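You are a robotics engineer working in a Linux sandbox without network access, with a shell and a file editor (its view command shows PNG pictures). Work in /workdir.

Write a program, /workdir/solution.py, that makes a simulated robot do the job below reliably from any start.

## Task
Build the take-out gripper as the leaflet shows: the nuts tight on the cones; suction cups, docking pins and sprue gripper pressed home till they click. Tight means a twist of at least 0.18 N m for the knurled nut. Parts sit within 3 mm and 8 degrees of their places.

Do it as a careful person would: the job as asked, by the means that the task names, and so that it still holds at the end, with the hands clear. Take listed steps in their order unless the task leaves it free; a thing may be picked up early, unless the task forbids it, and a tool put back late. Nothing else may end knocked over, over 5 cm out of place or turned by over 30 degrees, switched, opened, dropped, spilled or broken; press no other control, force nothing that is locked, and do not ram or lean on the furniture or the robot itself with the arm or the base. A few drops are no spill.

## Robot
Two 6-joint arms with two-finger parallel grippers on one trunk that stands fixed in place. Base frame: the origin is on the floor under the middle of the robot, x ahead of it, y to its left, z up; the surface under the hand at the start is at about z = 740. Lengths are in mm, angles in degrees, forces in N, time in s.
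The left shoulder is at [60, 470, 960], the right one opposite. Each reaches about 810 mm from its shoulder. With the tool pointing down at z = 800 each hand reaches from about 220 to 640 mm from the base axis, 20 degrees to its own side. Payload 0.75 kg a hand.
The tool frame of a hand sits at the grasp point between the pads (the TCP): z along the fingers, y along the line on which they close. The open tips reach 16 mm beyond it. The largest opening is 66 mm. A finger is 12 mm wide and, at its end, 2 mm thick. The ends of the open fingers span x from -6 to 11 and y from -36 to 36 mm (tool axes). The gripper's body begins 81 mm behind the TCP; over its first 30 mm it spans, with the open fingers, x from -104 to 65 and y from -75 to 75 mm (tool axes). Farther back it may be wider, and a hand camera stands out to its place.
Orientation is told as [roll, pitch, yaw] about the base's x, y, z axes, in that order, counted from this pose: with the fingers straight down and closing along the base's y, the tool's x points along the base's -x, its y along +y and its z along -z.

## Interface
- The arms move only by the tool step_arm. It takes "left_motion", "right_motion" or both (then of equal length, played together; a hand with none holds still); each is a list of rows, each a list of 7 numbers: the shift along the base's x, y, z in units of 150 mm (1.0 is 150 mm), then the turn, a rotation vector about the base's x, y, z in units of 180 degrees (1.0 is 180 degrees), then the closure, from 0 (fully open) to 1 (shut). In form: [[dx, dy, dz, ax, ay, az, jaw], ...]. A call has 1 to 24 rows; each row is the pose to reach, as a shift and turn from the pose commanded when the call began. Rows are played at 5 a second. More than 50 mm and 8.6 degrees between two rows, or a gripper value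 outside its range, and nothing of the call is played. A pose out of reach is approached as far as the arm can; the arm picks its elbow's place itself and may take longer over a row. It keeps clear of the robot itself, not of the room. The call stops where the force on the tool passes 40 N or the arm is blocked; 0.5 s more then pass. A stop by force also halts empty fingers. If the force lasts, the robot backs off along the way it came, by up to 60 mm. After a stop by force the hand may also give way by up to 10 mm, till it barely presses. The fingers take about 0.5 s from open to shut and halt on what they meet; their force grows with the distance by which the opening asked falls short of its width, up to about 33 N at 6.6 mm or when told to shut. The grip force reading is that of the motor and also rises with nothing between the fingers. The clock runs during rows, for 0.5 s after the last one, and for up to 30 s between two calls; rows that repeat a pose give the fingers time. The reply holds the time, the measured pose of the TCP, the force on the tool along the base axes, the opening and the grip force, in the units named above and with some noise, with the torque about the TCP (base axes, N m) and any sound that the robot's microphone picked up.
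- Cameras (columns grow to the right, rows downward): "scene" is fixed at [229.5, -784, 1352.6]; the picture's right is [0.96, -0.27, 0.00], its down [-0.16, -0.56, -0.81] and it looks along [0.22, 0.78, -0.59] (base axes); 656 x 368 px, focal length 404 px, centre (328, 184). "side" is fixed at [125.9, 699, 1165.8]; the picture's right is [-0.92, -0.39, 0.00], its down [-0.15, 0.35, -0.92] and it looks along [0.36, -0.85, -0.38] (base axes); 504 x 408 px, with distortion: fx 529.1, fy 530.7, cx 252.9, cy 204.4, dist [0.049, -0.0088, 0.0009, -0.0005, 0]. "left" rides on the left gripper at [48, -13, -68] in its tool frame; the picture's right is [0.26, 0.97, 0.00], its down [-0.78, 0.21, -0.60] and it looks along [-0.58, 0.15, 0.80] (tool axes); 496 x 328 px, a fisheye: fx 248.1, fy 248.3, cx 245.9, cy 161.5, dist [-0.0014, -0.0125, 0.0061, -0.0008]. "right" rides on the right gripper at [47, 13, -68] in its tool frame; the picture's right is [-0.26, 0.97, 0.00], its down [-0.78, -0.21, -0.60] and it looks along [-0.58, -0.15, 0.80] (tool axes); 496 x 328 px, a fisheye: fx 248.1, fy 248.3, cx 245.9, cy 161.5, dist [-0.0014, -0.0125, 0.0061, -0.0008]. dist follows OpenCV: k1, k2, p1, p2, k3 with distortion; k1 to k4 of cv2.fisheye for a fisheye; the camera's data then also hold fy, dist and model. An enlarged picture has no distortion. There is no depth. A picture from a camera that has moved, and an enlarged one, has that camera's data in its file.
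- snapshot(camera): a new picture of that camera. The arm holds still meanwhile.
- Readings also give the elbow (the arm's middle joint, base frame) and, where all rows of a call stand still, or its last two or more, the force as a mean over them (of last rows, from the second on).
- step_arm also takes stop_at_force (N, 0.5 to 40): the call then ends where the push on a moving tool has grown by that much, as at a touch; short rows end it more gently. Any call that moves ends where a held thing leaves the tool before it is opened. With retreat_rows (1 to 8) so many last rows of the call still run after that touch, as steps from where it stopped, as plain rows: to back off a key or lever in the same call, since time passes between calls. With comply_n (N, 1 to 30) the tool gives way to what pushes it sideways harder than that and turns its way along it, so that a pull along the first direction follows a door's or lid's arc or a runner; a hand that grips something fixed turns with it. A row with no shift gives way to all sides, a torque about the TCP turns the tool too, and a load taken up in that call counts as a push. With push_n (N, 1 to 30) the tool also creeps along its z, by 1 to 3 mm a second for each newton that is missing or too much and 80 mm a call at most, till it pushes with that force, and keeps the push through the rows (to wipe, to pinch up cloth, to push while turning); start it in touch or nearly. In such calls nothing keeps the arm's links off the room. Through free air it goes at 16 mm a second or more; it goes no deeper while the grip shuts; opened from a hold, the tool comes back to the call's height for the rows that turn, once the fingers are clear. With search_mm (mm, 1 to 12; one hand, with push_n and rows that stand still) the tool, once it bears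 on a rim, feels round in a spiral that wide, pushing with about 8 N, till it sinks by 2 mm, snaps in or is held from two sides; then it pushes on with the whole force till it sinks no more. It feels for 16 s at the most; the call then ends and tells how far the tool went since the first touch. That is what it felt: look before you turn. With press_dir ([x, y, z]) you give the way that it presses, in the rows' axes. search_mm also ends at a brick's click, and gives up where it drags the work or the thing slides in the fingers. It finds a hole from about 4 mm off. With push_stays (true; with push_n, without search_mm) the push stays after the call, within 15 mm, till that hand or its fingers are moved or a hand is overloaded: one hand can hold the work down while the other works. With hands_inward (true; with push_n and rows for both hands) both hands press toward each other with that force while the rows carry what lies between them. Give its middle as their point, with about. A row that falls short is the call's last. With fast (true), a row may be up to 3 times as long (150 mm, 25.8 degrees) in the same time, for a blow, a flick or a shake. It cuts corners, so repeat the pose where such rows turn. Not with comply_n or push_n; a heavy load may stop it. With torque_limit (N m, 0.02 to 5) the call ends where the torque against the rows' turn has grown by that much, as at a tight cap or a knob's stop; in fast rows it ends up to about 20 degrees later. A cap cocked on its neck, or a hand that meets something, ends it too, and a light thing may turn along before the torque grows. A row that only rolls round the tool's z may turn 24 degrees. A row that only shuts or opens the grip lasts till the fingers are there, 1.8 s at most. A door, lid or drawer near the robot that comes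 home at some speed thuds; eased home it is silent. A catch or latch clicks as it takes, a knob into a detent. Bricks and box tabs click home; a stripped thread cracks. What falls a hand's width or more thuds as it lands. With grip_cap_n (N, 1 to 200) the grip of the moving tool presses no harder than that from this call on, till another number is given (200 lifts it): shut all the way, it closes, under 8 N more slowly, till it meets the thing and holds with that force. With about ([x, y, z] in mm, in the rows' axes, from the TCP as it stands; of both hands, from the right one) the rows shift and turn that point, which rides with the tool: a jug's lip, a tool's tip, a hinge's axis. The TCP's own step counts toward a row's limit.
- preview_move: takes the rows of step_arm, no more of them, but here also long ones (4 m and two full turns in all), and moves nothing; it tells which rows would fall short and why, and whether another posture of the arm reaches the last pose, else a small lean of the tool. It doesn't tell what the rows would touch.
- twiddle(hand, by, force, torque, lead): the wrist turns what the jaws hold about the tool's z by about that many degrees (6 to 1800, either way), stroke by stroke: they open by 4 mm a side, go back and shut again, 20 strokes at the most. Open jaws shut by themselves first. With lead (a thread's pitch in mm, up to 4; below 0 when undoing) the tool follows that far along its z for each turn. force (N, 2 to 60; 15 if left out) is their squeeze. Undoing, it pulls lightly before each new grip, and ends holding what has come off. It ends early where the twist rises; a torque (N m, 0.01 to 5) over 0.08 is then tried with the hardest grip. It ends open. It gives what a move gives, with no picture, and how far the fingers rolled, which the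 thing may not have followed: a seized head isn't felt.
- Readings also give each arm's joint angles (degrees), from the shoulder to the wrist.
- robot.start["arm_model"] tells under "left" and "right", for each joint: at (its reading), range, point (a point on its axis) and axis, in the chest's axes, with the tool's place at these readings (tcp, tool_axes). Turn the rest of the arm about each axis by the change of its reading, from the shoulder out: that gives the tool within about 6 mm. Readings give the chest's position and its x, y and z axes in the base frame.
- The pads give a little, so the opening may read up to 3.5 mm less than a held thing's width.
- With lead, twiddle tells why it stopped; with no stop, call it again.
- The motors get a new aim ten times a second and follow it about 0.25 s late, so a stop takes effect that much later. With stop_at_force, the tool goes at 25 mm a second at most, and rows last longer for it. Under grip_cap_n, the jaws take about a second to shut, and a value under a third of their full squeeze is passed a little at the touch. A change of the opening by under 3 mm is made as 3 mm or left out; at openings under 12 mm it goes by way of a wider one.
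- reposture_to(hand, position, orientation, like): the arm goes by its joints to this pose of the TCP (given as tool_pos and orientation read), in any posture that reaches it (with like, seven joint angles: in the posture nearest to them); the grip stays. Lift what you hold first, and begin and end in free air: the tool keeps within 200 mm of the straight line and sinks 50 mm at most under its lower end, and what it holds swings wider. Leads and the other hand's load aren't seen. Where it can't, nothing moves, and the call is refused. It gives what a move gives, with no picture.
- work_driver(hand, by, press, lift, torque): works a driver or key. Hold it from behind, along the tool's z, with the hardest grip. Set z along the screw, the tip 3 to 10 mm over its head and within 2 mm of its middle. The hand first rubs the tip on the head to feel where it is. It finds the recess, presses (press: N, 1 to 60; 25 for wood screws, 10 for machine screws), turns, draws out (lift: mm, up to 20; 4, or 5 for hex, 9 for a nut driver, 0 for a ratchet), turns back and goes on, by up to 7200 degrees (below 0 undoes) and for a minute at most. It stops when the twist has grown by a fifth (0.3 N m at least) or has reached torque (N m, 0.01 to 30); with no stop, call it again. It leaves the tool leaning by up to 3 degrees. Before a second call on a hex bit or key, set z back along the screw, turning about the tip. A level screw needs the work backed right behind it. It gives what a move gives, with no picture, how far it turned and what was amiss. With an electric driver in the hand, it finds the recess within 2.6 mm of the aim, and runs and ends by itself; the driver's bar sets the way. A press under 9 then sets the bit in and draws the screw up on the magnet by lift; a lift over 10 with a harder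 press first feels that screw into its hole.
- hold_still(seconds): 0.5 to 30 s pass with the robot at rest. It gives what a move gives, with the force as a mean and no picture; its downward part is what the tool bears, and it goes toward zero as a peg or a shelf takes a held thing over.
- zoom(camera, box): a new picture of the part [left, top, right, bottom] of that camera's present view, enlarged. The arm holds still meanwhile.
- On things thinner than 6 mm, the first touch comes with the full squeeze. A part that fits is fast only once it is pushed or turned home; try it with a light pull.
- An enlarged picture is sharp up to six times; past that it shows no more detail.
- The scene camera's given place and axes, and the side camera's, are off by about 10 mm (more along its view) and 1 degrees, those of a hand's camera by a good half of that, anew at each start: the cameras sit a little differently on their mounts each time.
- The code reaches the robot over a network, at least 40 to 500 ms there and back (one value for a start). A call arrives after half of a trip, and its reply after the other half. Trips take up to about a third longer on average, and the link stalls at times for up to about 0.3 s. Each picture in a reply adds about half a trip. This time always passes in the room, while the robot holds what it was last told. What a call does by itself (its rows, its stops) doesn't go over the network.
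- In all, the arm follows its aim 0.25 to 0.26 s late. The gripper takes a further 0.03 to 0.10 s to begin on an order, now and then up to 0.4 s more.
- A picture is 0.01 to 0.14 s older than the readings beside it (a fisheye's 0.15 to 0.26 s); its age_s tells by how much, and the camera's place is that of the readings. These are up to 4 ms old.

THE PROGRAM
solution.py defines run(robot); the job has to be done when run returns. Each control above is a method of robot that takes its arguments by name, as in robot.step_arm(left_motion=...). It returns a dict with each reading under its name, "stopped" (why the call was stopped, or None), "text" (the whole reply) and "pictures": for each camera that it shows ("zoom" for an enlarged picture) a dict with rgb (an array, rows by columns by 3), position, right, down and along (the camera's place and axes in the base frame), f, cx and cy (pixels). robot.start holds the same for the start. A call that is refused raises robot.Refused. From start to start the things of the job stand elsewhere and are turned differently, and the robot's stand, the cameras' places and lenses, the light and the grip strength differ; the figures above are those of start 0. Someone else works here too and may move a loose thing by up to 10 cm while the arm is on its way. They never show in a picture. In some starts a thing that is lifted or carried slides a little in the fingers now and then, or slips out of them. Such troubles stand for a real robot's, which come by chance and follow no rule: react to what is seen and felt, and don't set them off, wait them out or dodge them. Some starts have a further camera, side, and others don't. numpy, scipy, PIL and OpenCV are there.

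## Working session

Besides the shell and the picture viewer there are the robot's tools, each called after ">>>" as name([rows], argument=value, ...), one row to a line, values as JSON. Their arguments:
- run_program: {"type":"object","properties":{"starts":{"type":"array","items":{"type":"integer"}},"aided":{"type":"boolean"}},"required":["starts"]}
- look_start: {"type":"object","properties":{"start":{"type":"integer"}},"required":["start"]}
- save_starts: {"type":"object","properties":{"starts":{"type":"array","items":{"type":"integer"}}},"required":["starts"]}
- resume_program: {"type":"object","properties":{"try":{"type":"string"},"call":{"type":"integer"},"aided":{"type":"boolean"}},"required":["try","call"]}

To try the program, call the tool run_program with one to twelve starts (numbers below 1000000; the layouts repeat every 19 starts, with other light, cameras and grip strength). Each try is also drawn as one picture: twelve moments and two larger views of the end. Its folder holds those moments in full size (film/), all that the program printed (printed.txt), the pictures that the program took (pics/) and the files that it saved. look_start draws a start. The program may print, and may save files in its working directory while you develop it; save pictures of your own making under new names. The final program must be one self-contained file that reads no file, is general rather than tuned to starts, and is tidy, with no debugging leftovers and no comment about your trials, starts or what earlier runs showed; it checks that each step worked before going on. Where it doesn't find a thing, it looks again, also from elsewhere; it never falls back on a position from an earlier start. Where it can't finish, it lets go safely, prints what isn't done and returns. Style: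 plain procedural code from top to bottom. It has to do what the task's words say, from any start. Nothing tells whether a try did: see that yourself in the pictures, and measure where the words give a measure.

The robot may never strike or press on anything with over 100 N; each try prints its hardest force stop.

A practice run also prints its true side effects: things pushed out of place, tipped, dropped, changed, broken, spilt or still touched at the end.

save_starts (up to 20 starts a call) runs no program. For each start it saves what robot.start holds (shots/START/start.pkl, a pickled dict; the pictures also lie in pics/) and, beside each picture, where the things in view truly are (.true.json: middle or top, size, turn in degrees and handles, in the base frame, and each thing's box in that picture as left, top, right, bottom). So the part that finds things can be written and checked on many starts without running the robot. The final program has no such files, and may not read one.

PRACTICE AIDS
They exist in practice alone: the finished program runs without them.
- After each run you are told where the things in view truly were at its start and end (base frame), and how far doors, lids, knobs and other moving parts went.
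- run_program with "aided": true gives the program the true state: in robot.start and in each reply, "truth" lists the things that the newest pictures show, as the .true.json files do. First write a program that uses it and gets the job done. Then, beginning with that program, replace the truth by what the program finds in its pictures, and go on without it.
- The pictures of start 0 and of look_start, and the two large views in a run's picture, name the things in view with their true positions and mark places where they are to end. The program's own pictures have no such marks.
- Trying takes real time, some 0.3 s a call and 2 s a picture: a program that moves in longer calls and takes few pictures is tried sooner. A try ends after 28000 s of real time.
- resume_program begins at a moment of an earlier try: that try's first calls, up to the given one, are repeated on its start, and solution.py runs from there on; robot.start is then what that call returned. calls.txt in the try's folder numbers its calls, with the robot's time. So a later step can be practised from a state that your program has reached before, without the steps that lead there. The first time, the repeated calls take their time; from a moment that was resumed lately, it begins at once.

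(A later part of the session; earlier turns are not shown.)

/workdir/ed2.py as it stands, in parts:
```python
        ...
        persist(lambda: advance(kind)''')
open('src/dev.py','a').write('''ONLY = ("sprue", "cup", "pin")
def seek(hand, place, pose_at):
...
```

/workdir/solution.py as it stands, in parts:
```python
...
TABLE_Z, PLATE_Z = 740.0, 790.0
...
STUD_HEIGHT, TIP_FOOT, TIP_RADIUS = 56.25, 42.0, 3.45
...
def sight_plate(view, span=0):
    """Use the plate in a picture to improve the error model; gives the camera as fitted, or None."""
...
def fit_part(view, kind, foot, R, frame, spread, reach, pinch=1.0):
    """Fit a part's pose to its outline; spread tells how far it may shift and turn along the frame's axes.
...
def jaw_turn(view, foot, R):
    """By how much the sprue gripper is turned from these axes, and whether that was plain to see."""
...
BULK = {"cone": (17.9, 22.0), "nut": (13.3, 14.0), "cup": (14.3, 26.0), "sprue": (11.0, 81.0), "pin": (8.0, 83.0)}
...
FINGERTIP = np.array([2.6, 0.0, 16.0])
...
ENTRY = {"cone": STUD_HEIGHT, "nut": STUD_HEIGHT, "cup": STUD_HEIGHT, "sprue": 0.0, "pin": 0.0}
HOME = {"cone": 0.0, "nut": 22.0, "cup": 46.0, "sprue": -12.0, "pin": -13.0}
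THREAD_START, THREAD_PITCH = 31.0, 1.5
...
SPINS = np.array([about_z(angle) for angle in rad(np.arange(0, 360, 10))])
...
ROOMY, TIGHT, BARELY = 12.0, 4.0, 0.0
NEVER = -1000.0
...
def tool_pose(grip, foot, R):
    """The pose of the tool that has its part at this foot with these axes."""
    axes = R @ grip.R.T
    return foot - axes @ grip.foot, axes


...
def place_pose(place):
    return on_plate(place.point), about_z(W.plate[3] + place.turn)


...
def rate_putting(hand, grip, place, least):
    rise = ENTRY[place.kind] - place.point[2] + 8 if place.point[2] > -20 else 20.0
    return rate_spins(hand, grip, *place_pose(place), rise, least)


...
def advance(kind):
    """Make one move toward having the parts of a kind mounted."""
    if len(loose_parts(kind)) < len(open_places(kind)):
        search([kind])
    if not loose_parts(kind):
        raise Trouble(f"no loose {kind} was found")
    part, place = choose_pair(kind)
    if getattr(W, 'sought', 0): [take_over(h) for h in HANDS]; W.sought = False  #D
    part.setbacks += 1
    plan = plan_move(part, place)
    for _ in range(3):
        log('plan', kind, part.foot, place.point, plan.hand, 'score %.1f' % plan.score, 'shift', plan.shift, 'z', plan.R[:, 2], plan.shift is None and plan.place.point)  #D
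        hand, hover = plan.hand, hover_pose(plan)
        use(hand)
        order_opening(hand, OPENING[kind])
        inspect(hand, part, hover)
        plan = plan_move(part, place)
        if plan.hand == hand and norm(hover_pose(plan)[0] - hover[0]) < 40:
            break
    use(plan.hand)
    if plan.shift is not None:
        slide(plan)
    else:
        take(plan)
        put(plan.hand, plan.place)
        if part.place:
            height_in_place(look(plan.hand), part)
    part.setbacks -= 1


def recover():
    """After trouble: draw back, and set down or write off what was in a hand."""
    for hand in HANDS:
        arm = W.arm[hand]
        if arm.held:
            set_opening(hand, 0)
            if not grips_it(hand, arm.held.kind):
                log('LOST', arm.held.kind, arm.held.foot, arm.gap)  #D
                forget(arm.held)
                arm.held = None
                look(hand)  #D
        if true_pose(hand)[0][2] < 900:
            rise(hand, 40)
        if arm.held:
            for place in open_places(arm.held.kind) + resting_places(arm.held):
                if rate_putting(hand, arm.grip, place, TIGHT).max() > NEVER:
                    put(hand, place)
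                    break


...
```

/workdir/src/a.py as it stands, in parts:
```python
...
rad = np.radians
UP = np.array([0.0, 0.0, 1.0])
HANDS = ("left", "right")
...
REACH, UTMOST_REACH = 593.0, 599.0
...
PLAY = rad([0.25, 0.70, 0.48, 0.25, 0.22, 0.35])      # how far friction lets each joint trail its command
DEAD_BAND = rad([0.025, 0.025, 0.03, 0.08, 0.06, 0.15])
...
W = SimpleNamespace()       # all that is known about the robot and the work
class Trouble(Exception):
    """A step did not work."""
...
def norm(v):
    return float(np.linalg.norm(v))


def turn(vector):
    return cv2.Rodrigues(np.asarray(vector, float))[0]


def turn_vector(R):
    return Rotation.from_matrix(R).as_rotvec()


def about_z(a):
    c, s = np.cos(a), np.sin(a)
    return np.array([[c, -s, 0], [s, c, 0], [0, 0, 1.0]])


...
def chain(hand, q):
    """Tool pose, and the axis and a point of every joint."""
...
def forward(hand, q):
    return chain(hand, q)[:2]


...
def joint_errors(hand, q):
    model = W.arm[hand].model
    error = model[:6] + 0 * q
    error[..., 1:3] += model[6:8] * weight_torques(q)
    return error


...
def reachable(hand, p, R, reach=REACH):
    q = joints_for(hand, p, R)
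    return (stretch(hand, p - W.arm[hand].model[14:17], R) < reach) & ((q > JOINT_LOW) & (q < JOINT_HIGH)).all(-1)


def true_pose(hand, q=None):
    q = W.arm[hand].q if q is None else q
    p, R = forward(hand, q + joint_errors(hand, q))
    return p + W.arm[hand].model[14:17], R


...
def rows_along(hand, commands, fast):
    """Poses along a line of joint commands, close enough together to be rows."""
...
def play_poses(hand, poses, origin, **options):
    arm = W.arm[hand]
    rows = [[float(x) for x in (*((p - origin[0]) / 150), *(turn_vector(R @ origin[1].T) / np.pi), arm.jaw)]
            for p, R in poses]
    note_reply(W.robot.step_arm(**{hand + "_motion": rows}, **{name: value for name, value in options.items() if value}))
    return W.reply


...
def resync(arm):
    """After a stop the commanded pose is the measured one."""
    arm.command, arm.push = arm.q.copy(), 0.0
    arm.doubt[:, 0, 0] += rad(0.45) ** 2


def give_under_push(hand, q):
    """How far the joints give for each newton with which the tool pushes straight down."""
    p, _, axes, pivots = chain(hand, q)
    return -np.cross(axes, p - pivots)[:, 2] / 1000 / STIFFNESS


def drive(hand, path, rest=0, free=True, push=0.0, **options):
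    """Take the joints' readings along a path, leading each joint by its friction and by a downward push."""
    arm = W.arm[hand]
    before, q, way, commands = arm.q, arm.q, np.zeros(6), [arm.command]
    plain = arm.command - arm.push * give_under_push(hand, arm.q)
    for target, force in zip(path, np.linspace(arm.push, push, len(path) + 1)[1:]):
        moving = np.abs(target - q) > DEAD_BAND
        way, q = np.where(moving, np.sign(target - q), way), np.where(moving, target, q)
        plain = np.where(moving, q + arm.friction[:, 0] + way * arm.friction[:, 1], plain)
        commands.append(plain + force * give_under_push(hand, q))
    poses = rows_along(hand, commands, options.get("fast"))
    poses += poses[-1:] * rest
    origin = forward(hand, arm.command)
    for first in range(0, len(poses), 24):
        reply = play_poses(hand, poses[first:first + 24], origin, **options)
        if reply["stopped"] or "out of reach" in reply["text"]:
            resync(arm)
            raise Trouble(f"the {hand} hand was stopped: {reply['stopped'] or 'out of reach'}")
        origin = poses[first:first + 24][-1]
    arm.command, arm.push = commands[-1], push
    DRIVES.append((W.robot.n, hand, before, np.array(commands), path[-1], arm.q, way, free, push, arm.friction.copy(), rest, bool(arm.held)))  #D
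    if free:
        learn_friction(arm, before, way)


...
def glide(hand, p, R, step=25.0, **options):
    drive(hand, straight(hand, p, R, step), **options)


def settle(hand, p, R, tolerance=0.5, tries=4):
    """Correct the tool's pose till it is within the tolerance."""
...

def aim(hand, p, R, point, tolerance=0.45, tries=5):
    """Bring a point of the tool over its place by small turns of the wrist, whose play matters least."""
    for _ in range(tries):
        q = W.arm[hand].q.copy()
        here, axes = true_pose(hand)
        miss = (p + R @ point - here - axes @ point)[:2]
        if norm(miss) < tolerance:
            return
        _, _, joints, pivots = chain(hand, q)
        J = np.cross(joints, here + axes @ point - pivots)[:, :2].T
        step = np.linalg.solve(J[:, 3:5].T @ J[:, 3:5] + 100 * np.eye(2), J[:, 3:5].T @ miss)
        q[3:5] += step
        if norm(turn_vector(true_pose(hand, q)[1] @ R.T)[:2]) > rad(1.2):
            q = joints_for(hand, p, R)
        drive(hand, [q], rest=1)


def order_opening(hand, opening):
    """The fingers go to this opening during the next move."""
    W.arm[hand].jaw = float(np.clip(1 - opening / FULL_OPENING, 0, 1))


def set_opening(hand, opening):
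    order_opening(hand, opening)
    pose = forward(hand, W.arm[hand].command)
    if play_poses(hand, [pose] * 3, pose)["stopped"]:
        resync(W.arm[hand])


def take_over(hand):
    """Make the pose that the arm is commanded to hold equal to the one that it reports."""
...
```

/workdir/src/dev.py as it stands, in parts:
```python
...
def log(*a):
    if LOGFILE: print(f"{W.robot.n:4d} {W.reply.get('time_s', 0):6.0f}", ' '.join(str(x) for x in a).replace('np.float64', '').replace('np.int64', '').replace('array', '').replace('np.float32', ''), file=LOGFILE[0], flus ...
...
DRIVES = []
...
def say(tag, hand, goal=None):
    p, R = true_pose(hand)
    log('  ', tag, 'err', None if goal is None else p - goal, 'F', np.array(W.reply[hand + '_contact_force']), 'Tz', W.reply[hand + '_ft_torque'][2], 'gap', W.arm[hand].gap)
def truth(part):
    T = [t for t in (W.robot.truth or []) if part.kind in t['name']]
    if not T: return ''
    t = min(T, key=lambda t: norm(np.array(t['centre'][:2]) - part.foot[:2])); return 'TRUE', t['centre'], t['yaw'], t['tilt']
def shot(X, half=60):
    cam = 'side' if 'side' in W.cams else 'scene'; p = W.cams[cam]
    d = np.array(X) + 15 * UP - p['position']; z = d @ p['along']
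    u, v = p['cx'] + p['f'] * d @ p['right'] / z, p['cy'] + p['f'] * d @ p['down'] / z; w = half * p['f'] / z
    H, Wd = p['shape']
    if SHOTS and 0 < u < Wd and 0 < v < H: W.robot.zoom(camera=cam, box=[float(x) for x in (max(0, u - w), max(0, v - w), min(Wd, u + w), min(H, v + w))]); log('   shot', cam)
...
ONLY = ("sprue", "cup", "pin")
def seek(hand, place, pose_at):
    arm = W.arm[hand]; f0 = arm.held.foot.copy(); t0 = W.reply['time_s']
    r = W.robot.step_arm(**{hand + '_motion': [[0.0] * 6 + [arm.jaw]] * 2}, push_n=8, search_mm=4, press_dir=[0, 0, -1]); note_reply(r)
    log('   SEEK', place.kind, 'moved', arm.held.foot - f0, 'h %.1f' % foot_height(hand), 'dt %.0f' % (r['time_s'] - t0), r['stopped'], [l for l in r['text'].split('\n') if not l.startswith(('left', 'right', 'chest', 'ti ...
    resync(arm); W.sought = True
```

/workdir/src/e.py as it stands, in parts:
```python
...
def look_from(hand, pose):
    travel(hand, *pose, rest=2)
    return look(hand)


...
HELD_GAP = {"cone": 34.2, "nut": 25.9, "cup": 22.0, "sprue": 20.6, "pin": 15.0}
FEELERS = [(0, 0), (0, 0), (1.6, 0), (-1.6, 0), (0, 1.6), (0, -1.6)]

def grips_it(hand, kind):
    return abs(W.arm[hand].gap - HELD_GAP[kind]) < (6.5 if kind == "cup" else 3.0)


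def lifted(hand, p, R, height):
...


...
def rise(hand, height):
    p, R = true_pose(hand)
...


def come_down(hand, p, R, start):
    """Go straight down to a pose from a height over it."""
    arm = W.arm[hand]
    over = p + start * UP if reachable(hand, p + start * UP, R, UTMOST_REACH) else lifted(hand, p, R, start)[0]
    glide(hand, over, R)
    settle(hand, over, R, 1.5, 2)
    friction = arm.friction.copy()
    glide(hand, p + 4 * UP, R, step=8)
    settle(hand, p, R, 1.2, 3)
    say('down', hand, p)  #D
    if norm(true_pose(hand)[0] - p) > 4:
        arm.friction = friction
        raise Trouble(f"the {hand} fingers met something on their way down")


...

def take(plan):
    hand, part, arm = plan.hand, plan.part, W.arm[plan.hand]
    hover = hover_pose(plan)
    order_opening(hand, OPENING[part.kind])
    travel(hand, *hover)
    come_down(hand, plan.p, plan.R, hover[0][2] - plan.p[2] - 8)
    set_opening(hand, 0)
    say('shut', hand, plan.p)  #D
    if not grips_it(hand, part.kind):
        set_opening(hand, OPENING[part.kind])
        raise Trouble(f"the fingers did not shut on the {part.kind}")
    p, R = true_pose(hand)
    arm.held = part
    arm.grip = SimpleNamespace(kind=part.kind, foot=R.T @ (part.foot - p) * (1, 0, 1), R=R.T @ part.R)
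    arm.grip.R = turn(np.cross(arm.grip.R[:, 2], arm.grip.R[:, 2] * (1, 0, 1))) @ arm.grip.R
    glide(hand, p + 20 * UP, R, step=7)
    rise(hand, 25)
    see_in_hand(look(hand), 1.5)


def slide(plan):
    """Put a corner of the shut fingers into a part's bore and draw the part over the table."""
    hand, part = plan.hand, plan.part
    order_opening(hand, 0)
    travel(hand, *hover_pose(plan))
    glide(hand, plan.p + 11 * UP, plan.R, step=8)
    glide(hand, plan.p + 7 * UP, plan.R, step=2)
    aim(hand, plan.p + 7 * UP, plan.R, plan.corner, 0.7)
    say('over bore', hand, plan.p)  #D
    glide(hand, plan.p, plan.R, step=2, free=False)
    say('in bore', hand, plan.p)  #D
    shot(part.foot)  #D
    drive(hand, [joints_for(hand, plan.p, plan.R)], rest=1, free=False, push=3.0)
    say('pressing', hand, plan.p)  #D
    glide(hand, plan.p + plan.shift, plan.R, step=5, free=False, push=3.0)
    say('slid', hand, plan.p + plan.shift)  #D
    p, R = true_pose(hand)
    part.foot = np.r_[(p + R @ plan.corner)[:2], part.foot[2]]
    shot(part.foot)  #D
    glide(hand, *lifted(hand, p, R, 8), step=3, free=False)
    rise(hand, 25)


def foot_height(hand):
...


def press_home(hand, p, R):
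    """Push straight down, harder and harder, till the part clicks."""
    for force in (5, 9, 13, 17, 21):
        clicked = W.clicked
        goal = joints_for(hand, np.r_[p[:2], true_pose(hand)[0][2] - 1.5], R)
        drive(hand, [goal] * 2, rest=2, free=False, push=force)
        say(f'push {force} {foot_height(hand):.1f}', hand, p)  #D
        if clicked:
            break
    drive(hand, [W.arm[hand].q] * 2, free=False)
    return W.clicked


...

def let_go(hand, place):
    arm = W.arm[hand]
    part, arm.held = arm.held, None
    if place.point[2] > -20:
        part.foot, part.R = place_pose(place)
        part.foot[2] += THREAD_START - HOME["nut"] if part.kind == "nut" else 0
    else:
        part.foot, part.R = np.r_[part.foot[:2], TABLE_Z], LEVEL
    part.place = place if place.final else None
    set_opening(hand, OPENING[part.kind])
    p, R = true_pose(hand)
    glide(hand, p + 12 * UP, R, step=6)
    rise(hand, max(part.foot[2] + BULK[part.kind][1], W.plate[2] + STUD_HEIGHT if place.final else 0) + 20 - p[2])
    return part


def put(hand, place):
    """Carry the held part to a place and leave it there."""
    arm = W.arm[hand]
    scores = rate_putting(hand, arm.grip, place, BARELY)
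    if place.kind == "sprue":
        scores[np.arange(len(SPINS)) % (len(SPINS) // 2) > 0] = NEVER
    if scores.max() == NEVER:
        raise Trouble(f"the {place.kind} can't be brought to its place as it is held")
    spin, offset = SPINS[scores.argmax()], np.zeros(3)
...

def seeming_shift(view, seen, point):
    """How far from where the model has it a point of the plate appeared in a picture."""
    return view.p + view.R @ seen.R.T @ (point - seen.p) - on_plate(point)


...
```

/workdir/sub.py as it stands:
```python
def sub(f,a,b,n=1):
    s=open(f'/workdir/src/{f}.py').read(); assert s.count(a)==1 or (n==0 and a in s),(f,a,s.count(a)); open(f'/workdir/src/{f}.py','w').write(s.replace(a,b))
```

```bash
cd /workdir && cp -r src old/src_v3 && cat > ed1.py <<'EOF'
from sub import sub
import re
sub('a','''    arm.command, arm.push = arm.q.copy(), 0.0
    arm.doubt''','''    arm.command, arm.push, arm.way = arm.q.copy(), 0.0, np.zeros(6)
    arm.doubt''')
sub('a','''def drive(hand, path, rest=0''','''def play_commands(hand, commands, rest, **options):
    """Send the joints' commands along a line, and hold the last for so many rows more."""
    arm = W.arm[hand]
    poses = rows_along(hand, [arm.command] + commands, options.get("fast"))
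    poses += poses[-1:] * rest
    origin = forward(hand, arm.command)
    for first in range(0, len(poses), 24):
        reply = play_poses(hand, poses[first:first + 24], origin, **options)
        if reply["stopped"] or "out of reach" in reply["text"]:
            resync(arm)
            raise Trouble(f"the {hand} hand was stopped: {reply['stopped'] or 'out of reach'}")
        origin = poses[first:first + 24][-1]
    arm.command = commands[-1]


def drive(hand, path, rest=0''')
sub('a','np.zeros(6), [arm.command]','np.zeros(6), []')
s=open('src/a.py').read()
a=s.index('    poses = rows_along(hand, commands, options'); b=s.index('    DRIVES.append')
s=s[:a]+'''    play_commands(hand, commands, rest, **options)
    arm.push, arm.way = push, np.where(way, way, arm.way)
'''+s[b:]
a=s.index('def aim('); b=s.index('def order_opening')
s=s[:a]+'''def tool_point(hand, point):
    p, R = true_pose(hand)
    return p + R @ point


def nudge(hand, point, shift, push=0.0):
    """Shift a point of the tool a little, and add to its downward push.

    Only the wrist moves, and the shoulder, which never turns back: so the large joints' play stays taken up.
    """
    arm = W.arm[hand]
    p, R, axes, pivots = chain(hand, arm.q + joint_errors(hand, arm.q))
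    J = np.cross(axes, p + R @ point - pivots).T
    wrist = J[:2] * (0, 0, 0, 1, 1, 0)
    by_wrist = np.linalg.solve(wrist.T @ wrist + 100 * np.eye(6), wrist.T)
    aside, down = by_wrist @ shift[:2], np.eye(6)[1] - by_wrist @ J[:2, 1]
    step = aside + down * max(0.0, (shift[2] - J[2] @ aside) / (J[2] @ down))
    step *= (np.abs(step) > 0.5 * DEAD_BAND) | (np.sign(step) == arm.way)
    way = np.where(step, np.sign(step), arm.way)
    lead = 0.8 * (way - arm.way) * arm.friction[:, 1]
    arm.way = way
    play_commands(hand, [arm.command + step + lead + push * give_under_push(hand, arm.q)], 2 if push else 1)


def creep(hand, point, goal, tolerance=None, stride=4.0, patience=6.0):
    """Lower a point of the tool to a goal, steering it to within a tolerance if one is given.

    Tells whether it got there: it is blocked once it trails its command by so many mm as patience gives.
    """
    behind = 0.0
    for _ in range(30):
        miss = goal - tool_point(hand, point)
        aside = miss[:2] * (tolerance is not None)
        if miss[2] > -0.7 and (tolerance is None or norm(aside) < tolerance):
            break
        drop = np.clip(-miss[2], 0.0, stride)
        nudge(hand, point, np.r_[aside, -drop])
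        sunk = goal[2] - miss[2] - tool_point(hand, point)[2]
        log('      creep', miss, '%.1f' % sunk, np.degrees(W.arm[hand].command - W.arm[hand].q) * 10)  #D
        behind = 0.0 if sunk > 0.6 * drop else behind + drop - sunk
        if behind > patience:
            return False
    return True


def relax(hand):
    """Command the joints to where they are, so that the tool presses on nothing."""
    arm = W.arm[hand]
    arm.push, arm.way = 0.0, np.zeros(6)
    play_commands(hand, [arm.q + arm.friction[:, 0]], 1)


'''+s[b:]
s=s.replace('''push=0.0,
                                      jaw=0.0, held=None, grip=None, friction=np.column_stack([0 * PLAY, PLAY]),''','''push=0.0, jaw=0.0,
                                      held=None, grip=None, way=np.zeros(6), friction=np.column_stack([0 * PLAY, PLAY]),''')
open('src/a.py','w').write(s)

s=open('src/e.py').read()
def between(a,b,new):
    global s
    i=s.index(a); j=s.index(b,i); s=s[:i]+new+s[j:]
between('def come_down(','def take(','''def close_in(hand, p, R, point, tolerance, start=10.0):
    """Bring a point of the tool down to where a pose has it, the last stretch slowly; tells whether it got there."""
    glide(hand, p + start * UP, R, step=6)
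    if norm((tool_point(hand, point) - p - R @ point)[:2]) > 3:
        glide(hand, p + (start + 5) * UP, R)
        glide(hand, p + start * UP, R, step=2)
    return creep(hand, point, p + R @ point, tolerance)


def come_down(hand, p, R, start):
    """Go straight down to a pose from a height over it."""
    over = p + start * UP if reachable(hand, p + start * UP, R, UTMOST_REACH) else lifted(hand, p, R, start)[0]
    glide(hand, over, R)
    settle(hand, over, R, 1.5, 2)
    arrived = close_in(hand, p, R, FINGERTIP, 1.0)
    say('down', hand, p)  #D
    if not arrived:
        relax(hand)
        if true_pose(hand)[0][2] > p[2] + 3:
            raise Trouble(f"the {hand} fingers met something on their way down")


def see_in_hand(view, doubt):
    """Measure how the held part sits between the fingers; doubt is by how many mm it is likely to have slid."""
    arm = W.arm[view.hand]
    kind, (p, R) = arm.held.kind, true_pose(view.hand, view.q)
    pinch = np.interp(arm.gap, (21.3, 25.3), (0.85, 1.0)) if kind == "cup" else 1.0
    pads = p + R @ (FINGERTIP - 5 * UP)

    def rate(drop, tilt, slid):
        swing = turn(tilt * R[:, 1])
        foot, axes = pads + swing @ (p + R @ arm.grip.foot - pads) - drop * UP, swing @ R @ arm.grip.R
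        spread = [slid, 0.9, slid, rad(0.5), rad((3.0 if kind == "cup" else 1.5) * slid), rad(0.5)]
        fit = fit_part(view, kind, foot, axes, R, spread, 2.5 * slid, pinch)
        return (fit.edges.good.sum() / max(len(fit.edges.good), 30) if fit else 0.0), fit

    score, fit = rate(0, 0, doubt)
    log('   inhand', kind, arm.grip.foot, fit and (R.T @ (fit.foot - p) - arm.grip.foot, np.degrees(turn_vector(R.T @ fit.R @ arm.grip.R.T)), round(score, 2), fit.edges.good.sum()))  #D
    if score < 0.75:
        others = [rate(drop, 0, 3.0) for drop in range(-18, int(BULK[kind][1] / 2) + 1, 6)]
        others += [rate(drop, rad(tilt), 3.0) for drop in (0, -6) for tilt in (-45, -30, -15, 15, 30, 45)]
        other = max(others, key=lambda entry: entry[0])
        if other[0] > max(score + 0.12, 0.6):
            score, fit = other
            log('   INHAND other', R.T @ (fit.foot - p) - arm.grip.foot, np.degrees(turn_vector(R.T @ fit.R @ arm.grip.R.T)), round(score, 2), truth(arm.held))  #D
    if score < 0.5:
        return False
    angle, plain = jaw_turn(view, fit.foot, fit.R) if kind == "sprue" else (0.0, False)
    if kind == 'sprue': log('   jaws', np.degrees(angle), plain, truth(arm.held))  #D
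    arm.grip = SimpleNamespace(kind=kind, foot=R.T @ (fit.foot - p), R=R.T @ fit.R @ about_z(angle * plain))
    arm.held.foot, arm.held.R = fit.foot, R @ arm.grip.R
    return True


''')
s=s.replace('''    glide(hand, plan.p + 11 * UP, plan.R, step=8)
    glide(hand, plan.p + 7 * UP, plan.R, step=2)
    aim(hand, plan.p + 7 * UP, plan.R, plan.corner, 0.7)
''','''    close_in(hand, plan.p + 6 * UP, plan.R, plan.corner, 0.7, 6.0)
''')
s=s.replace('''    glide(hand, plan.p, plan.R, step=2, free=False)
    say('in bore\'''','''    creep(hand, plan.corner, plan.p + plan.R @ plan.corner, patience=3.0)
    say('in bore\'''')
between('def press_home(','def let_go(','''def press_home(hand, point, floor, hardest):
    """Push straight down, harder and harder, till there is a click or a point of the tool has sunk to the floor."""
    height = tool_point(hand, point)[2]
    for _ in range(0, hardest, 4):
        sunk, height = height - tool_point(hand, point)[2], tool_point(hand, point)[2]
        if W.clicked or height < floor:
            break
        nudge(hand, point, -max(sunk, 0.0) * UP, push=4.0)
        say(f'push {_ + 4} {tool_point(hand, point)[2] - W.plate[2]:.1f}', hand)  #D
    relax(hand)
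    return W.clicked


def lead_in(hand, place, pose_at):
    """Lower the held part from just over its stud or hole; tells whether it has gone on or in."""
    kind, entry, foot = place.kind, ENTRY[place.kind], W.arm[hand].grip.foot
    depth = max(place.point[2] - 1, entry - (8 if kind in ("cone", "nut") else 14))
    W.clicked = False
    creep(hand, foot, np.r_[0, 0, W.plate[2] + depth], stride=3.0)
    say(f'entering {foot_height(hand):.1f}', hand, pose_at(foot_height(hand))[0])  #D
    if foot_height(hand) > entry - 3.5:
        nudge(hand, foot, 0 * UP, push=3.0)
        say(f'nudge {foot_height(hand):.1f}', hand, pose_at(foot_height(hand))[0])  #D
    return W.clicked or foot_height(hand) < entry - 3.5


def lead_home(hand, place, pose_at):
    """Take a part that has entered all the way down; tells whether it has got there."""
    kind, foot = place.kind, W.arm[hand].grip.foot
    if kind in ("cone", "nut"):
        end = THREAD_START if kind == "nut" else HOME[kind]
        glide(hand, *pose_at(end + 8), step=5, free=False)
        glide(hand, *pose_at(end - 1), step=3, free=False, rest=1)
        if foot_height(hand) > end + 1.5:
            nudge(hand, foot, 0 * UP, push=5.0)
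        relax(hand)
        say(f'lowered {foot_height(hand):.1f}', hand, pose_at(end)[0])  #D
        return foot_height(hand) < end + 4
    if not place.final:
        relax(hand)
        return True
    return press_home(hand, foot, W.plate[2] + HOME[kind] - 3, 16 if kind == "cup" else 20)


def press_on_top(hand, cup, R):
    """Push a cup home with the shut fingertips."""
    top = cup.foot + BULK["cup"][1] * UP
    p = top - R @ FINGERTIP
    set_opening(hand, 0)
    close_in(hand, p + 12 * UP, R, FINGERTIP, 1.0, 5.0)
    creep(hand, FINGERTIP, top - 12 * UP)
    press_home(hand, FINGERTIP, top[2] - 14, 24)
    rise(hand, 25)
    return W.clicked


''')
between('def put(','def seeming_shift','''def set_down(hand, place, pose_at):
    """Stand the held part on the table."""
    foot = W.arm[hand].grip.foot
    close_in(hand, *pose_at(place.point[2] + 4), foot, 2.0, 6.0)
    creep(hand, foot, np.r_[0, 0, TABLE_Z - 2], stride=1.5, patience=2.5)
    say('set down', hand, pose_at(place.point[2])[0])  #D
    relax(hand)
    let_go(hand, place)


def put(hand, place):
    """Carry the held part to a place and leave it there."""
    arm = W.arm[hand]
    entry = ENTRY[place.kind] if place.point[2] > -20 else place.point[2] + 12
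    spin, offset, feelers = None, np.zeros(3), list(FEELERS)

    def pose_at(height):
        foot, R = place_pose(place)
        return tool_pose(arm.grip, foot + offset + (height - place.point[2]) * UP, R @ SPINS[spin])

    def choose_spin():
        scores = rate_putting(hand, arm.grip, place, BARELY)
        if place.kind == "sprue":
            scores[np.arange(len(SPINS)) % (len(SPINS) // 2) > 0] = NEVER
        if scores.max() == NEVER:
            raise Trouble(f"the {place.kind} can't be brought to its place as it is held")
        return spin if spin is not None and scores[spin] > scores.max() - 3 else scores.argmax()

    for attempt in range(len(FEELERS) + 3):
        spin = choose_spin()
        hover = lifted(hand, *pose_at(entry), 24)
        view = look_from(hand, hover)
        if not grips_it(hand, place.kind):
            raise Trouble(f"the {place.kind} has left the fingers")
        seen = sight_plate(view) if place.point[2] > -20 else None
        sure = see_in_hand(view, 1.0 if attempt == 0 else 2.0)
        if spin != choose_spin() or norm(lifted(hand, *pose_at(entry), 24)[0] - hover[0]) > 10:
            continue
        if place.point[2] < -20:
            return set_down(hand, place, pose_at)
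        if not sure and attempt == 0:
            continue
        offset = np.r_[feelers.pop(0), 0.0]
        offset += 0.7 * seeming_shift(view, seen, place.point + (entry - place.point[2]) * UP) if seen else 0
        close_in(hand, *pose_at(entry + 2), arm.grip.foot, 0.35 if place.kind in ("sprue", "cup", "pin") else 0.6)
        log('   aimed', sure, offset, about_z(-W.plate[3]) @ (arm.held.foot - W.plate[:3]) - place.point, np.degrees(turn_vector(arm.held.R @ about_z(-np.arctan2(arm.held.R[1, 0], arm.held.R[0, 0])))))  #D
        if lead_in(hand, place, pose_at):
            if lead_home(hand, place, pose_at):
                return let_go(hand, place)
            if place.kind == "cup" and foot_height(hand) < HOME["cup"] + 5:
                cup, R = arm.held, true_pose(hand)[1]
                let_go(hand, place)
                if not press_on_top(hand, cup, R):
                    cup.place = None
                    raise Trouble("a cup would not click home")
                return
        shot(arm.held.foot)  #D
        relax(hand)
        glide(hand, *pose_at(entry + 8), step=4, free=False)
        if not feelers:
            break
    raise Trouble(f"the {place.kind} would not go into its place")


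''')
s=s.replace("FEELERS = [(0, 0), (0, 0), (1.6, 0), (-1.6, 0), (0, 1.6), (0, -1.6)]","FEELERS = [(0, 0), (0, 0)] + [1.5 * about_z(angle)[:2, 0] for angle in rad([0, 180, 60, 240, 120, 300])]")
s=s.replace('''    rise(hand, max(part.foot[2] + BULK[part.kind][1], W.plate[2] + STUD_HEIGHT if place.final else 0) + 20 - p[2])
    return part
''','''    rise(hand, max(part.foot[2] + BULK[part.kind][1], W.plate[2] + STUD_HEIGHT if place.final else 0) + 20 - p[2])
''')
open('src/e.py','w').write(s)
sub('f','''    if getattr(W, 'sought', 0): [take_over(h) for h in HANDS]; W.sought = False  #D
''','')
sub('f','''                arm.held = None
''','''                arm.held = None
                set_opening(hand, 45.0)
''')
s=open('src/dev.py').read(); open('src/dev.py','w').write(s[:s.index('def seek')])
EOF
python3 ed1.py && python3 build.py a b b2 c d e dev f && python3 -c "import solution" && grep -n "aim(" solution.py; cat lib.py; cat sim0.py | head -30
```

```text
import sys,os;sys.path.insert(0,'/workdir')
for _p in ('a','b','b2','c','d','e','f','dev'):
    _f=f'/workdir/src/{_p}.py'
    if os.path.exists(_f): exec(compile(open(_f).read(),_f,'exec'))
from lay import layout
from mont import mont
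exec(open('/workdir/hard.py').read().split("def about_x")[0])
import itertools
def setup2(s):
    setup(s); W.places=list_places()
    yaw=0
    for f in glob.glob(f'/workdir/shots/{s%19}/pics/*.true.json'):
        for t in json.load(open(f))['things']:
            if t['name']=='sprue gripper': yaw=rad(t['yaw']+90)
    for p in W.parts: p.R=about_z(yaw) if p.kind=='sprue' else LEVEL; p.place=None
if __name__=='__main__':
  for s in range(19):
    setup2(s); out=[]; t0=time.time()
    for kind in ('cone','nut','sprue','cup','pin'):
        while open_places(kind):
            parts,places,memo=loose_parts(kind),open_places(kind),{}
            M=[[plan_transfer(a,b,TIGHT,memo) for b in places] for a in parts]
            perm=max(itertools.permutations(range(len(parts))),key=lambda pm:sum(M[i][j].score if M[i][j] else -25 for i,j in enumerate(pm)))
            C=[M[i][j] for i,j in enumerate(perm) if M[i][j]]
            if C: m=max(C,key=lambda m:m.score); a,b=m.part,m.place; out.append('%s%d/%.0f'%(m.hand[0],round(np.degrees(np.arcsin(m.grip.R[2,0]))),-m.score))
            else:
                a,b=parts[0],places[perm[0]]
                pk=[h[0] for h in HANDS if any(rate_taking(h,g,a,TIGHT).max()>NEVER for g in GRIPS[kind])]; pt=[h[0] for h in HANDS if any(rate_putting(h,g,b,TIGHT).max()>NEVER for g in GRIPS[kind])]
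                out.append(f"[{kind} take {''.join(pk) or '-'} put {''.join(pt) or '-'}]")
            a.place=b; a.foot,a.R=place_pose(b)
        out.append('|')
    print(s,*out,'%.0fs'%(time.time()-t0),flush=True)
```

>>> run_program(starts=[39,41,42,44,46,47], aided=true)

```text
start 39: the program ran to its end; ended at 489 s after 375 calls; force stops 0; side effects: none; picture: runs/015_start39/film.png
truly, at the start (base frame, mm): stand-off cone middle [251.0, 343.0, 751.0], turned 173.0 degrees; stand-off cone middle [388.0, 299.0, 751.0], turned 169.0 degrees; stand-off cone middle [315.0, 227.0, 751.0], turned 123.0 degrees; stand-off cone middle [456.0, 275.0, 751.0], turned 7.0 degrees; knurled nut middle [382.0, 448.0, 747.0], turned -163.0 degrees; suction cup middle [367.0, -71.0, 753.0], turned -23.0 degrees; knurled nut middle [505.0, 141.0, 747.0], turned -120.0 degrees; suction cup middle [510.0, -14.0, 753.0], turned 2.0 degrees; knurled nut middle [306.0, 343.0, 747.0], turned 57.0 degrees; suction cup middle [442.0, -4.0, 753.0], turned 154.0 degrees; knurled nut middle [464.0, 379.0, 747.0], turned -118.0 degrees; suction cup middle [219.0, -33.0, 753.0], turned 49.0 degrees; docking pin middle [270.0, 60.0, 786.0], turned -90.0 degrees; docking pin middle [270.0, 0.0, 786.0], turned -90.0 degrees; sprue gripper middle [339.0, -165.0, 780.0], turned 59.0 degrees; leaflet middle [690.0, 75.0, 873.0], turned -95.0 degrees
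truly, at the end (base frame, mm): stand-off cone middle [251.0, 343.0, 751.0], turned 173.0 degrees; stand-off cone middle [388.0, 299.0, 751.0], turned 169.0 degrees; stand-off cone middle [315.0, 227.0, 751.0], turned 123.0 degrees; stand-off cone middle [456.0, 275.0, 751.0], turned 7.0 degrees; knurled nut middle [382.0, 448.0, 747.0], turned -163.0 degrees; suction cup middle [363.0, 183.0, 849.0], turned -3.0 degrees; knurled nut middle [505.0, 141.0, 747.0], turned -120.0 degrees; suction cup middle [447.0, 96.0, 849.0], turned 14.0 degrees; knurled nut middle [306.0, 343.0, 747.0], turned 57.0 degrees; suction cup middle [363.0, 96.0, 849.0], turned 125.0 degrees; knurled nut middle [464.0, 379.0, 747.0], turned -118.0 degrees; suction cup middle [447.0, 183.0, 849.0], turned 167.0 degrees; docking pin middle [407.0, 239.0, 819.0], turned -63.0 degrees; docking pin middle [406.0, 39.0, 819.0], turned -81.0 degrees; sprue gripper middle [405.0, 140.0, 818.0], turned -91.0 degrees

start 41: the program ran to its end; ended at 486 s after 367 calls; force stops 0; side effects: none; picture: runs/015_start41/film.png
truly, at the start (base frame, mm): stand-off cone middle [412.0, 290.0, 751.0], turned 104.0 degrees; stand-off cone middle [392.0, -89.0, 751.0], turned 42.0 degrees; stand-off cone middle [659.0, 273.0, 751.0], turned 78.0 degrees; stand-off cone middle [614.0, 63.0, 751.0], turned -69.0 degrees; knurled nut middle [401.0, 201.0, 747.0], turned -132.0 degrees; suction cup middle [461.0, -209.0, 753.0], turned 97.0 degrees; knurled nut middle [416.0, 44.0, 747.0], turned 92.0 degrees; suction cup middle [484.0, -371.0, 753.0], turned 27.0 degrees; knurled nut middle [347.0, -8.0, 747.0], turned -147.0 degrees; suction cup middle [320.0, -113.0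, 753.0], turned 120.0 degrees; knurled nut middle [564.0, 158.0, 747.0], turned 67.0 degrees; suction cup middle [618.0, -141.0, 753.0], turned 150.0 degrees; docking pin middle [370.0, -140.0, 786.0], turned -90.0 degrees; docking pin middle [370.0, -200.0, 786.0], turned -90.0 degrees; sprue gripper middle [641.0, -278.0, 780.0], turned 104.0 degrees
truly, at the end (base frame, mm): stand-off cone middle [412.0, 290.0, 751.0], turned 104.0 degrees; stand-off cone middle [392.0, -89.0, 751.0], turned 42.0 degrees; stand-off cone middle [659.0, 273.0, 751.0], turned 78.0 degrees; stand-off cone middle [614.0, 63.0, 751.0], turned -69.0 degrees; knurled nut middle [401.0, 201.0, 747.0], turned -132.0 degrees; suction cup middle [463.0, -16.0, 849.0], turned 66.0 degrees; knurled nut middle [416.0, 44.0, 747.0], turned 92.0 degrees; suction cup middle [547.0, -17.0, 849.0], turned -52.0 degrees; knurled nut middle [347.0, -8.0, 747.0], turned -147.0 degrees; suction cup middle [463.0, -103.0, 849.0], turned 160.0 degrees; knurled nut middle [564.0, 158.0, 747.0], turned 67.0 degrees; suction cup middle [547.0, -103.0, 849.0], turned -169.0 degrees; docking pin middle [506.0, 40.0, 819.0], turned -73.0 degrees; docking pin middle [507.0, -160.0, 819.0], turned -97.0 degrees; sprue gripper middle [505.0, -60.0, 818.0], turned 88.0 degrees

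start 42: the program ran to its end; ended at 421 s after 356 calls; force stops 0; side effects: none; picture: runs/015_start42/film.png
truly, at the start (base frame, mm): stand-off cone middle [458.0, 188.0, 751.0], turned 76.0 degrees; stand-off cone middle [264.0, 92.0, 751.0], turned -52.0 degrees; stand-off cone middle [381.0, 213.0, 751.0], turned -10.0 degrees; stand-off cone middle [600.0, 185.0, 751.0], turned -89.0 degrees; knurled nut middle [357.0, 131.0, 747.0], turned 118.0 degrees; suction cup middle [356.0, -15.0, 753.0], turned 0.0 degrees; knurled nut middle [298.0, -3.0, 747.0], turned -54.0 degrees; suction cup middle [462.0, -386.0, 753.0], turned -97.0 degrees; knurled nut middle [412.0, 78.0, 747.0], turned -115.0 degrees; suction cup middle [534.0, -254.0, 753.0], turned 87.0 degrees; knurled nut middle [571.0, 4.0, 747.0], turned -172.0 degrees; suction cup middle [376.0, -339.0, 753.0], turned 142.0 degrees; docking pin middle [320.0, -140.0, 786.0], turned -90.0 degrees; docking pin middle [320.0, -200.0, 786.0], turned -90.0 degrees; sprue gripper middle [472.0, -292.0, 780.0], turned -98.0 degrees; leaflet middle [748.0, -104.0, 873.0], turned -84.0 degrees
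truly, at the end (base frame, mm): stand-off cone middle [458.0, 188.0, 751.0], turned 76.0 degrees; stand-off cone middle [264.0, 92.0, 751.0], turned -52.0 degrees; stand-off cone middle [381.0, 213.0, 751.0], turned -10.0 degrees; stand-off cone middle [600.0, 185.0, 751.0], turned -89.0 degrees; knurled nut middle [357.0, 131.0, 747.0], turned 118.0 degrees; suction cup middle [497.0, -17.0, 849.0], turned 19.0 degrees; knurled nut middle [298.0, -3.0, 747.0], turned -54.0 degrees; suction cup middle [497.0, -104.0, 849.0], turned -66.0 degrees; knurled nut middle [412.0, 78.0, 747.0], turned -115.0 degrees; suction cup middle [413.0, -17.0, 849.0], turned 57.0 degrees; knurled nut middle [571.0, 4.0, 747.0], turned -172.0 degrees; suction cup middle [413.0, -104.0, 849.0], turned 163.0 degrees; docking pin middle [455.0, 41.0, 819.0], turned -50.0 degrees; docking pin middle [457.0, -158.0, 819.0], turned -102.0 degrees; sprue gripper middle [455.0, -60.0, 818.0], turned -91.0 degrees

start 44: the program ran to its end; ended at 654 s after 451 calls; force stops 0; side effects: none; picture: runs/015_start44/film.png
truly, at the start (base frame, mm): stand-off cone middle [360.0, 166.0, 751.0], turned 100.0 degrees; stand-off cone middle [457.0, -206.0, 751.0], turned 0.0 degrees; stand-off cone middle [206.0, 59.0, 751.0], turned 174.0 degrees; stand-off cone middle [457.0, -67.0, 751.0], turned 150.0 degrees; knurled nut middle [294.0, 247.0, 747.0], turned -146.0 degrees; suction cup middle [454.0, -425.0, 753.0], turned -175.0 degrees; knurled nut middle [471.0, 167.0, 747.0], turned -77.0 degrees; suction cup middle [312.0, -384.0, 753.0], turned 54.0 degrees; knurled nut middle [222.0, -35.0, 747.0], turned 8.0 degrees; suction cup middle [304.0, 26.0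, 753.0], turned -1.0 degrees; knurled nut middle [222.0, 183.0, 747.0], turned -5.0 degrees; suction cup middle [273.0, -228.0, 753.0], turned 1.0 degrees; docking pin middle [220.0, -190.0, 786.0], turned -90.0 degrees; docking pin middle [220.0, -250.0, 786.0], turned -90.0 degrees; sprue gripper middle [371.0, -272.0, 780.0], turned -79.0 degrees; leaflet middle [641.0, -153.0, 873.0], turned -95.0 degrees
truly, at the end (base frame, mm): stand-off cone middle [360.0, 166.0, 751.0], turned 100.0 degrees; stand-off cone middle [457.0, -206.0, 751.0], turned 0.0 degrees; stand-off cone middle [206.0, 59.0, 751.0], turned 174.0 degrees; stand-off cone middle [457.0, -67.0, 751.0], turned 150.0 degrees; knurled nut middle [294.0, 247.0, 747.0], turned -146.0 degrees; suction cup middle [397.0, -67.0, 849.0], turned -130.0 degrees; knurled nut middle [471.0, 167.0, 747.0], turned -77.0 degrees; suction cup middle [313.0, -154.0, 849.0], turned 83.0 degrees; knurled nut middle [222.0, -35.0, 747.0], turned 8.0 degrees; suction cup middle [313.0, -67.0, 849.0], turned 18.0 degrees; knurled nut middle [222.0, 183.0, 747.0], turned -5.0 degrees; suction cup middle [397.0, -154.0, 849.0], turned 10.0 degrees; docking pin middle [357.0, -208.0, 819.0], turned 139.0 degrees; docking pin middle [355.0, -9.0, 819.0], turned 150.0 degrees; sprue gripper middle [355.0, -110.0, 818.0], turned -89.0 degrees

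start 46: the program ran to its end; ended at 596 s after 406 calls; force stops 0; side effects: none; picture: runs/015_start46/film.png
truly, at the start (base frame, mm): stand-off cone middle [490.0, 152.0, 751.0], turned 1.0 degrees; stand-off cone middle [580.0, 208.0, 751.0], turned 108.0 degrees; stand-off cone middle [547.0, -39.0, 751.0], turned 152.0 degrees; stand-off cone middle [478.0, 59.0, 751.0], turned -4.0 degrees; knurled nut middle [332.0, 171.0, 747.0], turned 75.0 degrees; suction cup middle [570.0, -292.0, 753.0], turned -53.0 degrees; knurled nut middle [360.0, -38.0, 747.0], turned 35.0 degrees; suction cup middle [395.0, -362.0, 753.0], turned 84.0 degrees; knurled nut middle [407.0, 131.0, 747.0], turned -70.0 degrees; suction cup middle [514.0, -248.0, 753.0], turned 105.0 degrees; knurled nut middle [299.0, -110.0, 747.0], turned 45.0 degrees; suction cup middle [414.0, -308.0, 753.0], turned -146.0 degrees; docking pin middle [320.0, -190.0, 786.0], turned -90.0 degrees; docking pin middle [320.0, -250.0, 786.0], turned -90.0 degrees; sprue gripper middle [373.0, -102.0, 780.0], turned -147.0 degrees
truly, at the end (base frame, mm): stand-off cone middle [490.0, 152.0, 751.0], turned 1.0 degrees; stand-off cone middle [580.0, 208.0, 751.0], turned 108.0 degrees; stand-off cone middle [547.0, -39.0, 751.0], turned 152.0 degrees; stand-off cone middle [478.0, 59.0, 751.0], turned -4.0 degrees; knurled nut middle [332.0, 171.0, 747.0], turned 75.0 degrees; suction cup middle [413.0, -67.0, 849.0], turned -23.0 degrees; knurled nut middle [360.0, -38.0, 747.0], turned 35.0 degrees; suction cup middle [497.0, -154.0, 849.0], turned 95.0 degrees; knurled nut middle [407.0, 131.0, 747.0], turned -70.0 degrees; suction cup middle [497.0, -67.0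, 849.0], turned 44.0 degrees; knurled nut middle [299.0, -110.0, 747.0], turned 45.0 degrees; suction cup middle [413.0, -154.0, 849.0], turned -125.0 degrees; docking pin middle [456.0, -209.0, 819.0], turned -113.0 degrees; docking pin middle [455.0, -10.0, 819.0], turned -76.0 degrees; sprue gripper middle [455.0, -110.0, 818.0], turned -86.0 degrees

start 47: the program ran to its end; ended at 603 s after 433 calls; force stops 0; side effects: none; picture: runs/015_start47/film.png
truly, at the start (base frame, mm): stand-off cone middle [398.0, 73.0, 751.0], turned -40.0 degrees; stand-off cone middle [346.0, 161.0, 751.0], turned 7.0 degrees; stand-off cone middle [423.0, 359.0, 751.0], turned 72.0 degrees; stand-off cone middle [478.0, 189.0, 751.0], turned -124.0 degrees; knurled nut middle [597.0, -109.0, 747.0], turned -126.0 degrees; suction cup middle [351.0, -72.0, 753.0], turned 30.0 degrees; knurled nut middle [419.0, 135.0, 747.0], turned -11.0 degrees; suction cup middle [477.0, -398.0, 753.0], turned 16.0 degrees; knurled nut middle [408.0, 209.0, 747.0], turned -37.0 degrees; suction cup middle [467.0, -246.0, 753.0], turned -136.0 degrees; knurled nut middle [592.0, 101.0, 747.0], turned -130.0 degrees; suction cup middle [587.0, -193.0, 753.0], turned -101.0 degrees; docking pin middle [370.0, -140.0, 786.0], turned -90.0 degrees; docking pin middle [370.0, -200.0, 786.0], turned -90.0 degrees; sprue gripper middle [328.0, 62.0, 780.0], turned -106.0 degrees
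truly, at the end (base frame, mm): stand-off cone middle [398.0, 73.0, 751.0], turned -40.0 degrees; stand-off cone middle [346.0, 161.0, 751.0], turned 7.0 degrees; stand-off cone middle [423.0, 359.0, 751.0], turned 72.0 degrees; stand-off cone middle [478.0, 189.0, 751.0], turned -124.0 degrees; knurled nut middle [597.0, -109.0, 747.0], turned -126.0 degrees; suction cup middle [547.0, -103.0, 849.0], turned 43.0 degrees; knurled nut middle [419.0, 135.0, 747.0], turned -11.0 degrees; suction cup middle [463.0, -103.0, 849.0], turned 44.0 degrees; knurled nut middle [408.0, 209.0, 747.0], turned -37.0 degrees; suction cup middle [463.0, -17.0, 849.0], turned -111.0 degrees; knurled nut middle [592.0, 101.0, 747.0], turned -130.0 degrees; suction cup middle [547.0, -17.0, 849.0], turned -165.0 degrees; docking pin middle [505.0, 39.0, 819.0], turned -64.0 degrees; docking pin middle [506.0, -159.0, 819.0], turned -93.0 degrees; sprue gripper middle [505.0, -60.0, 818.0], turned -92.0 degrees
```

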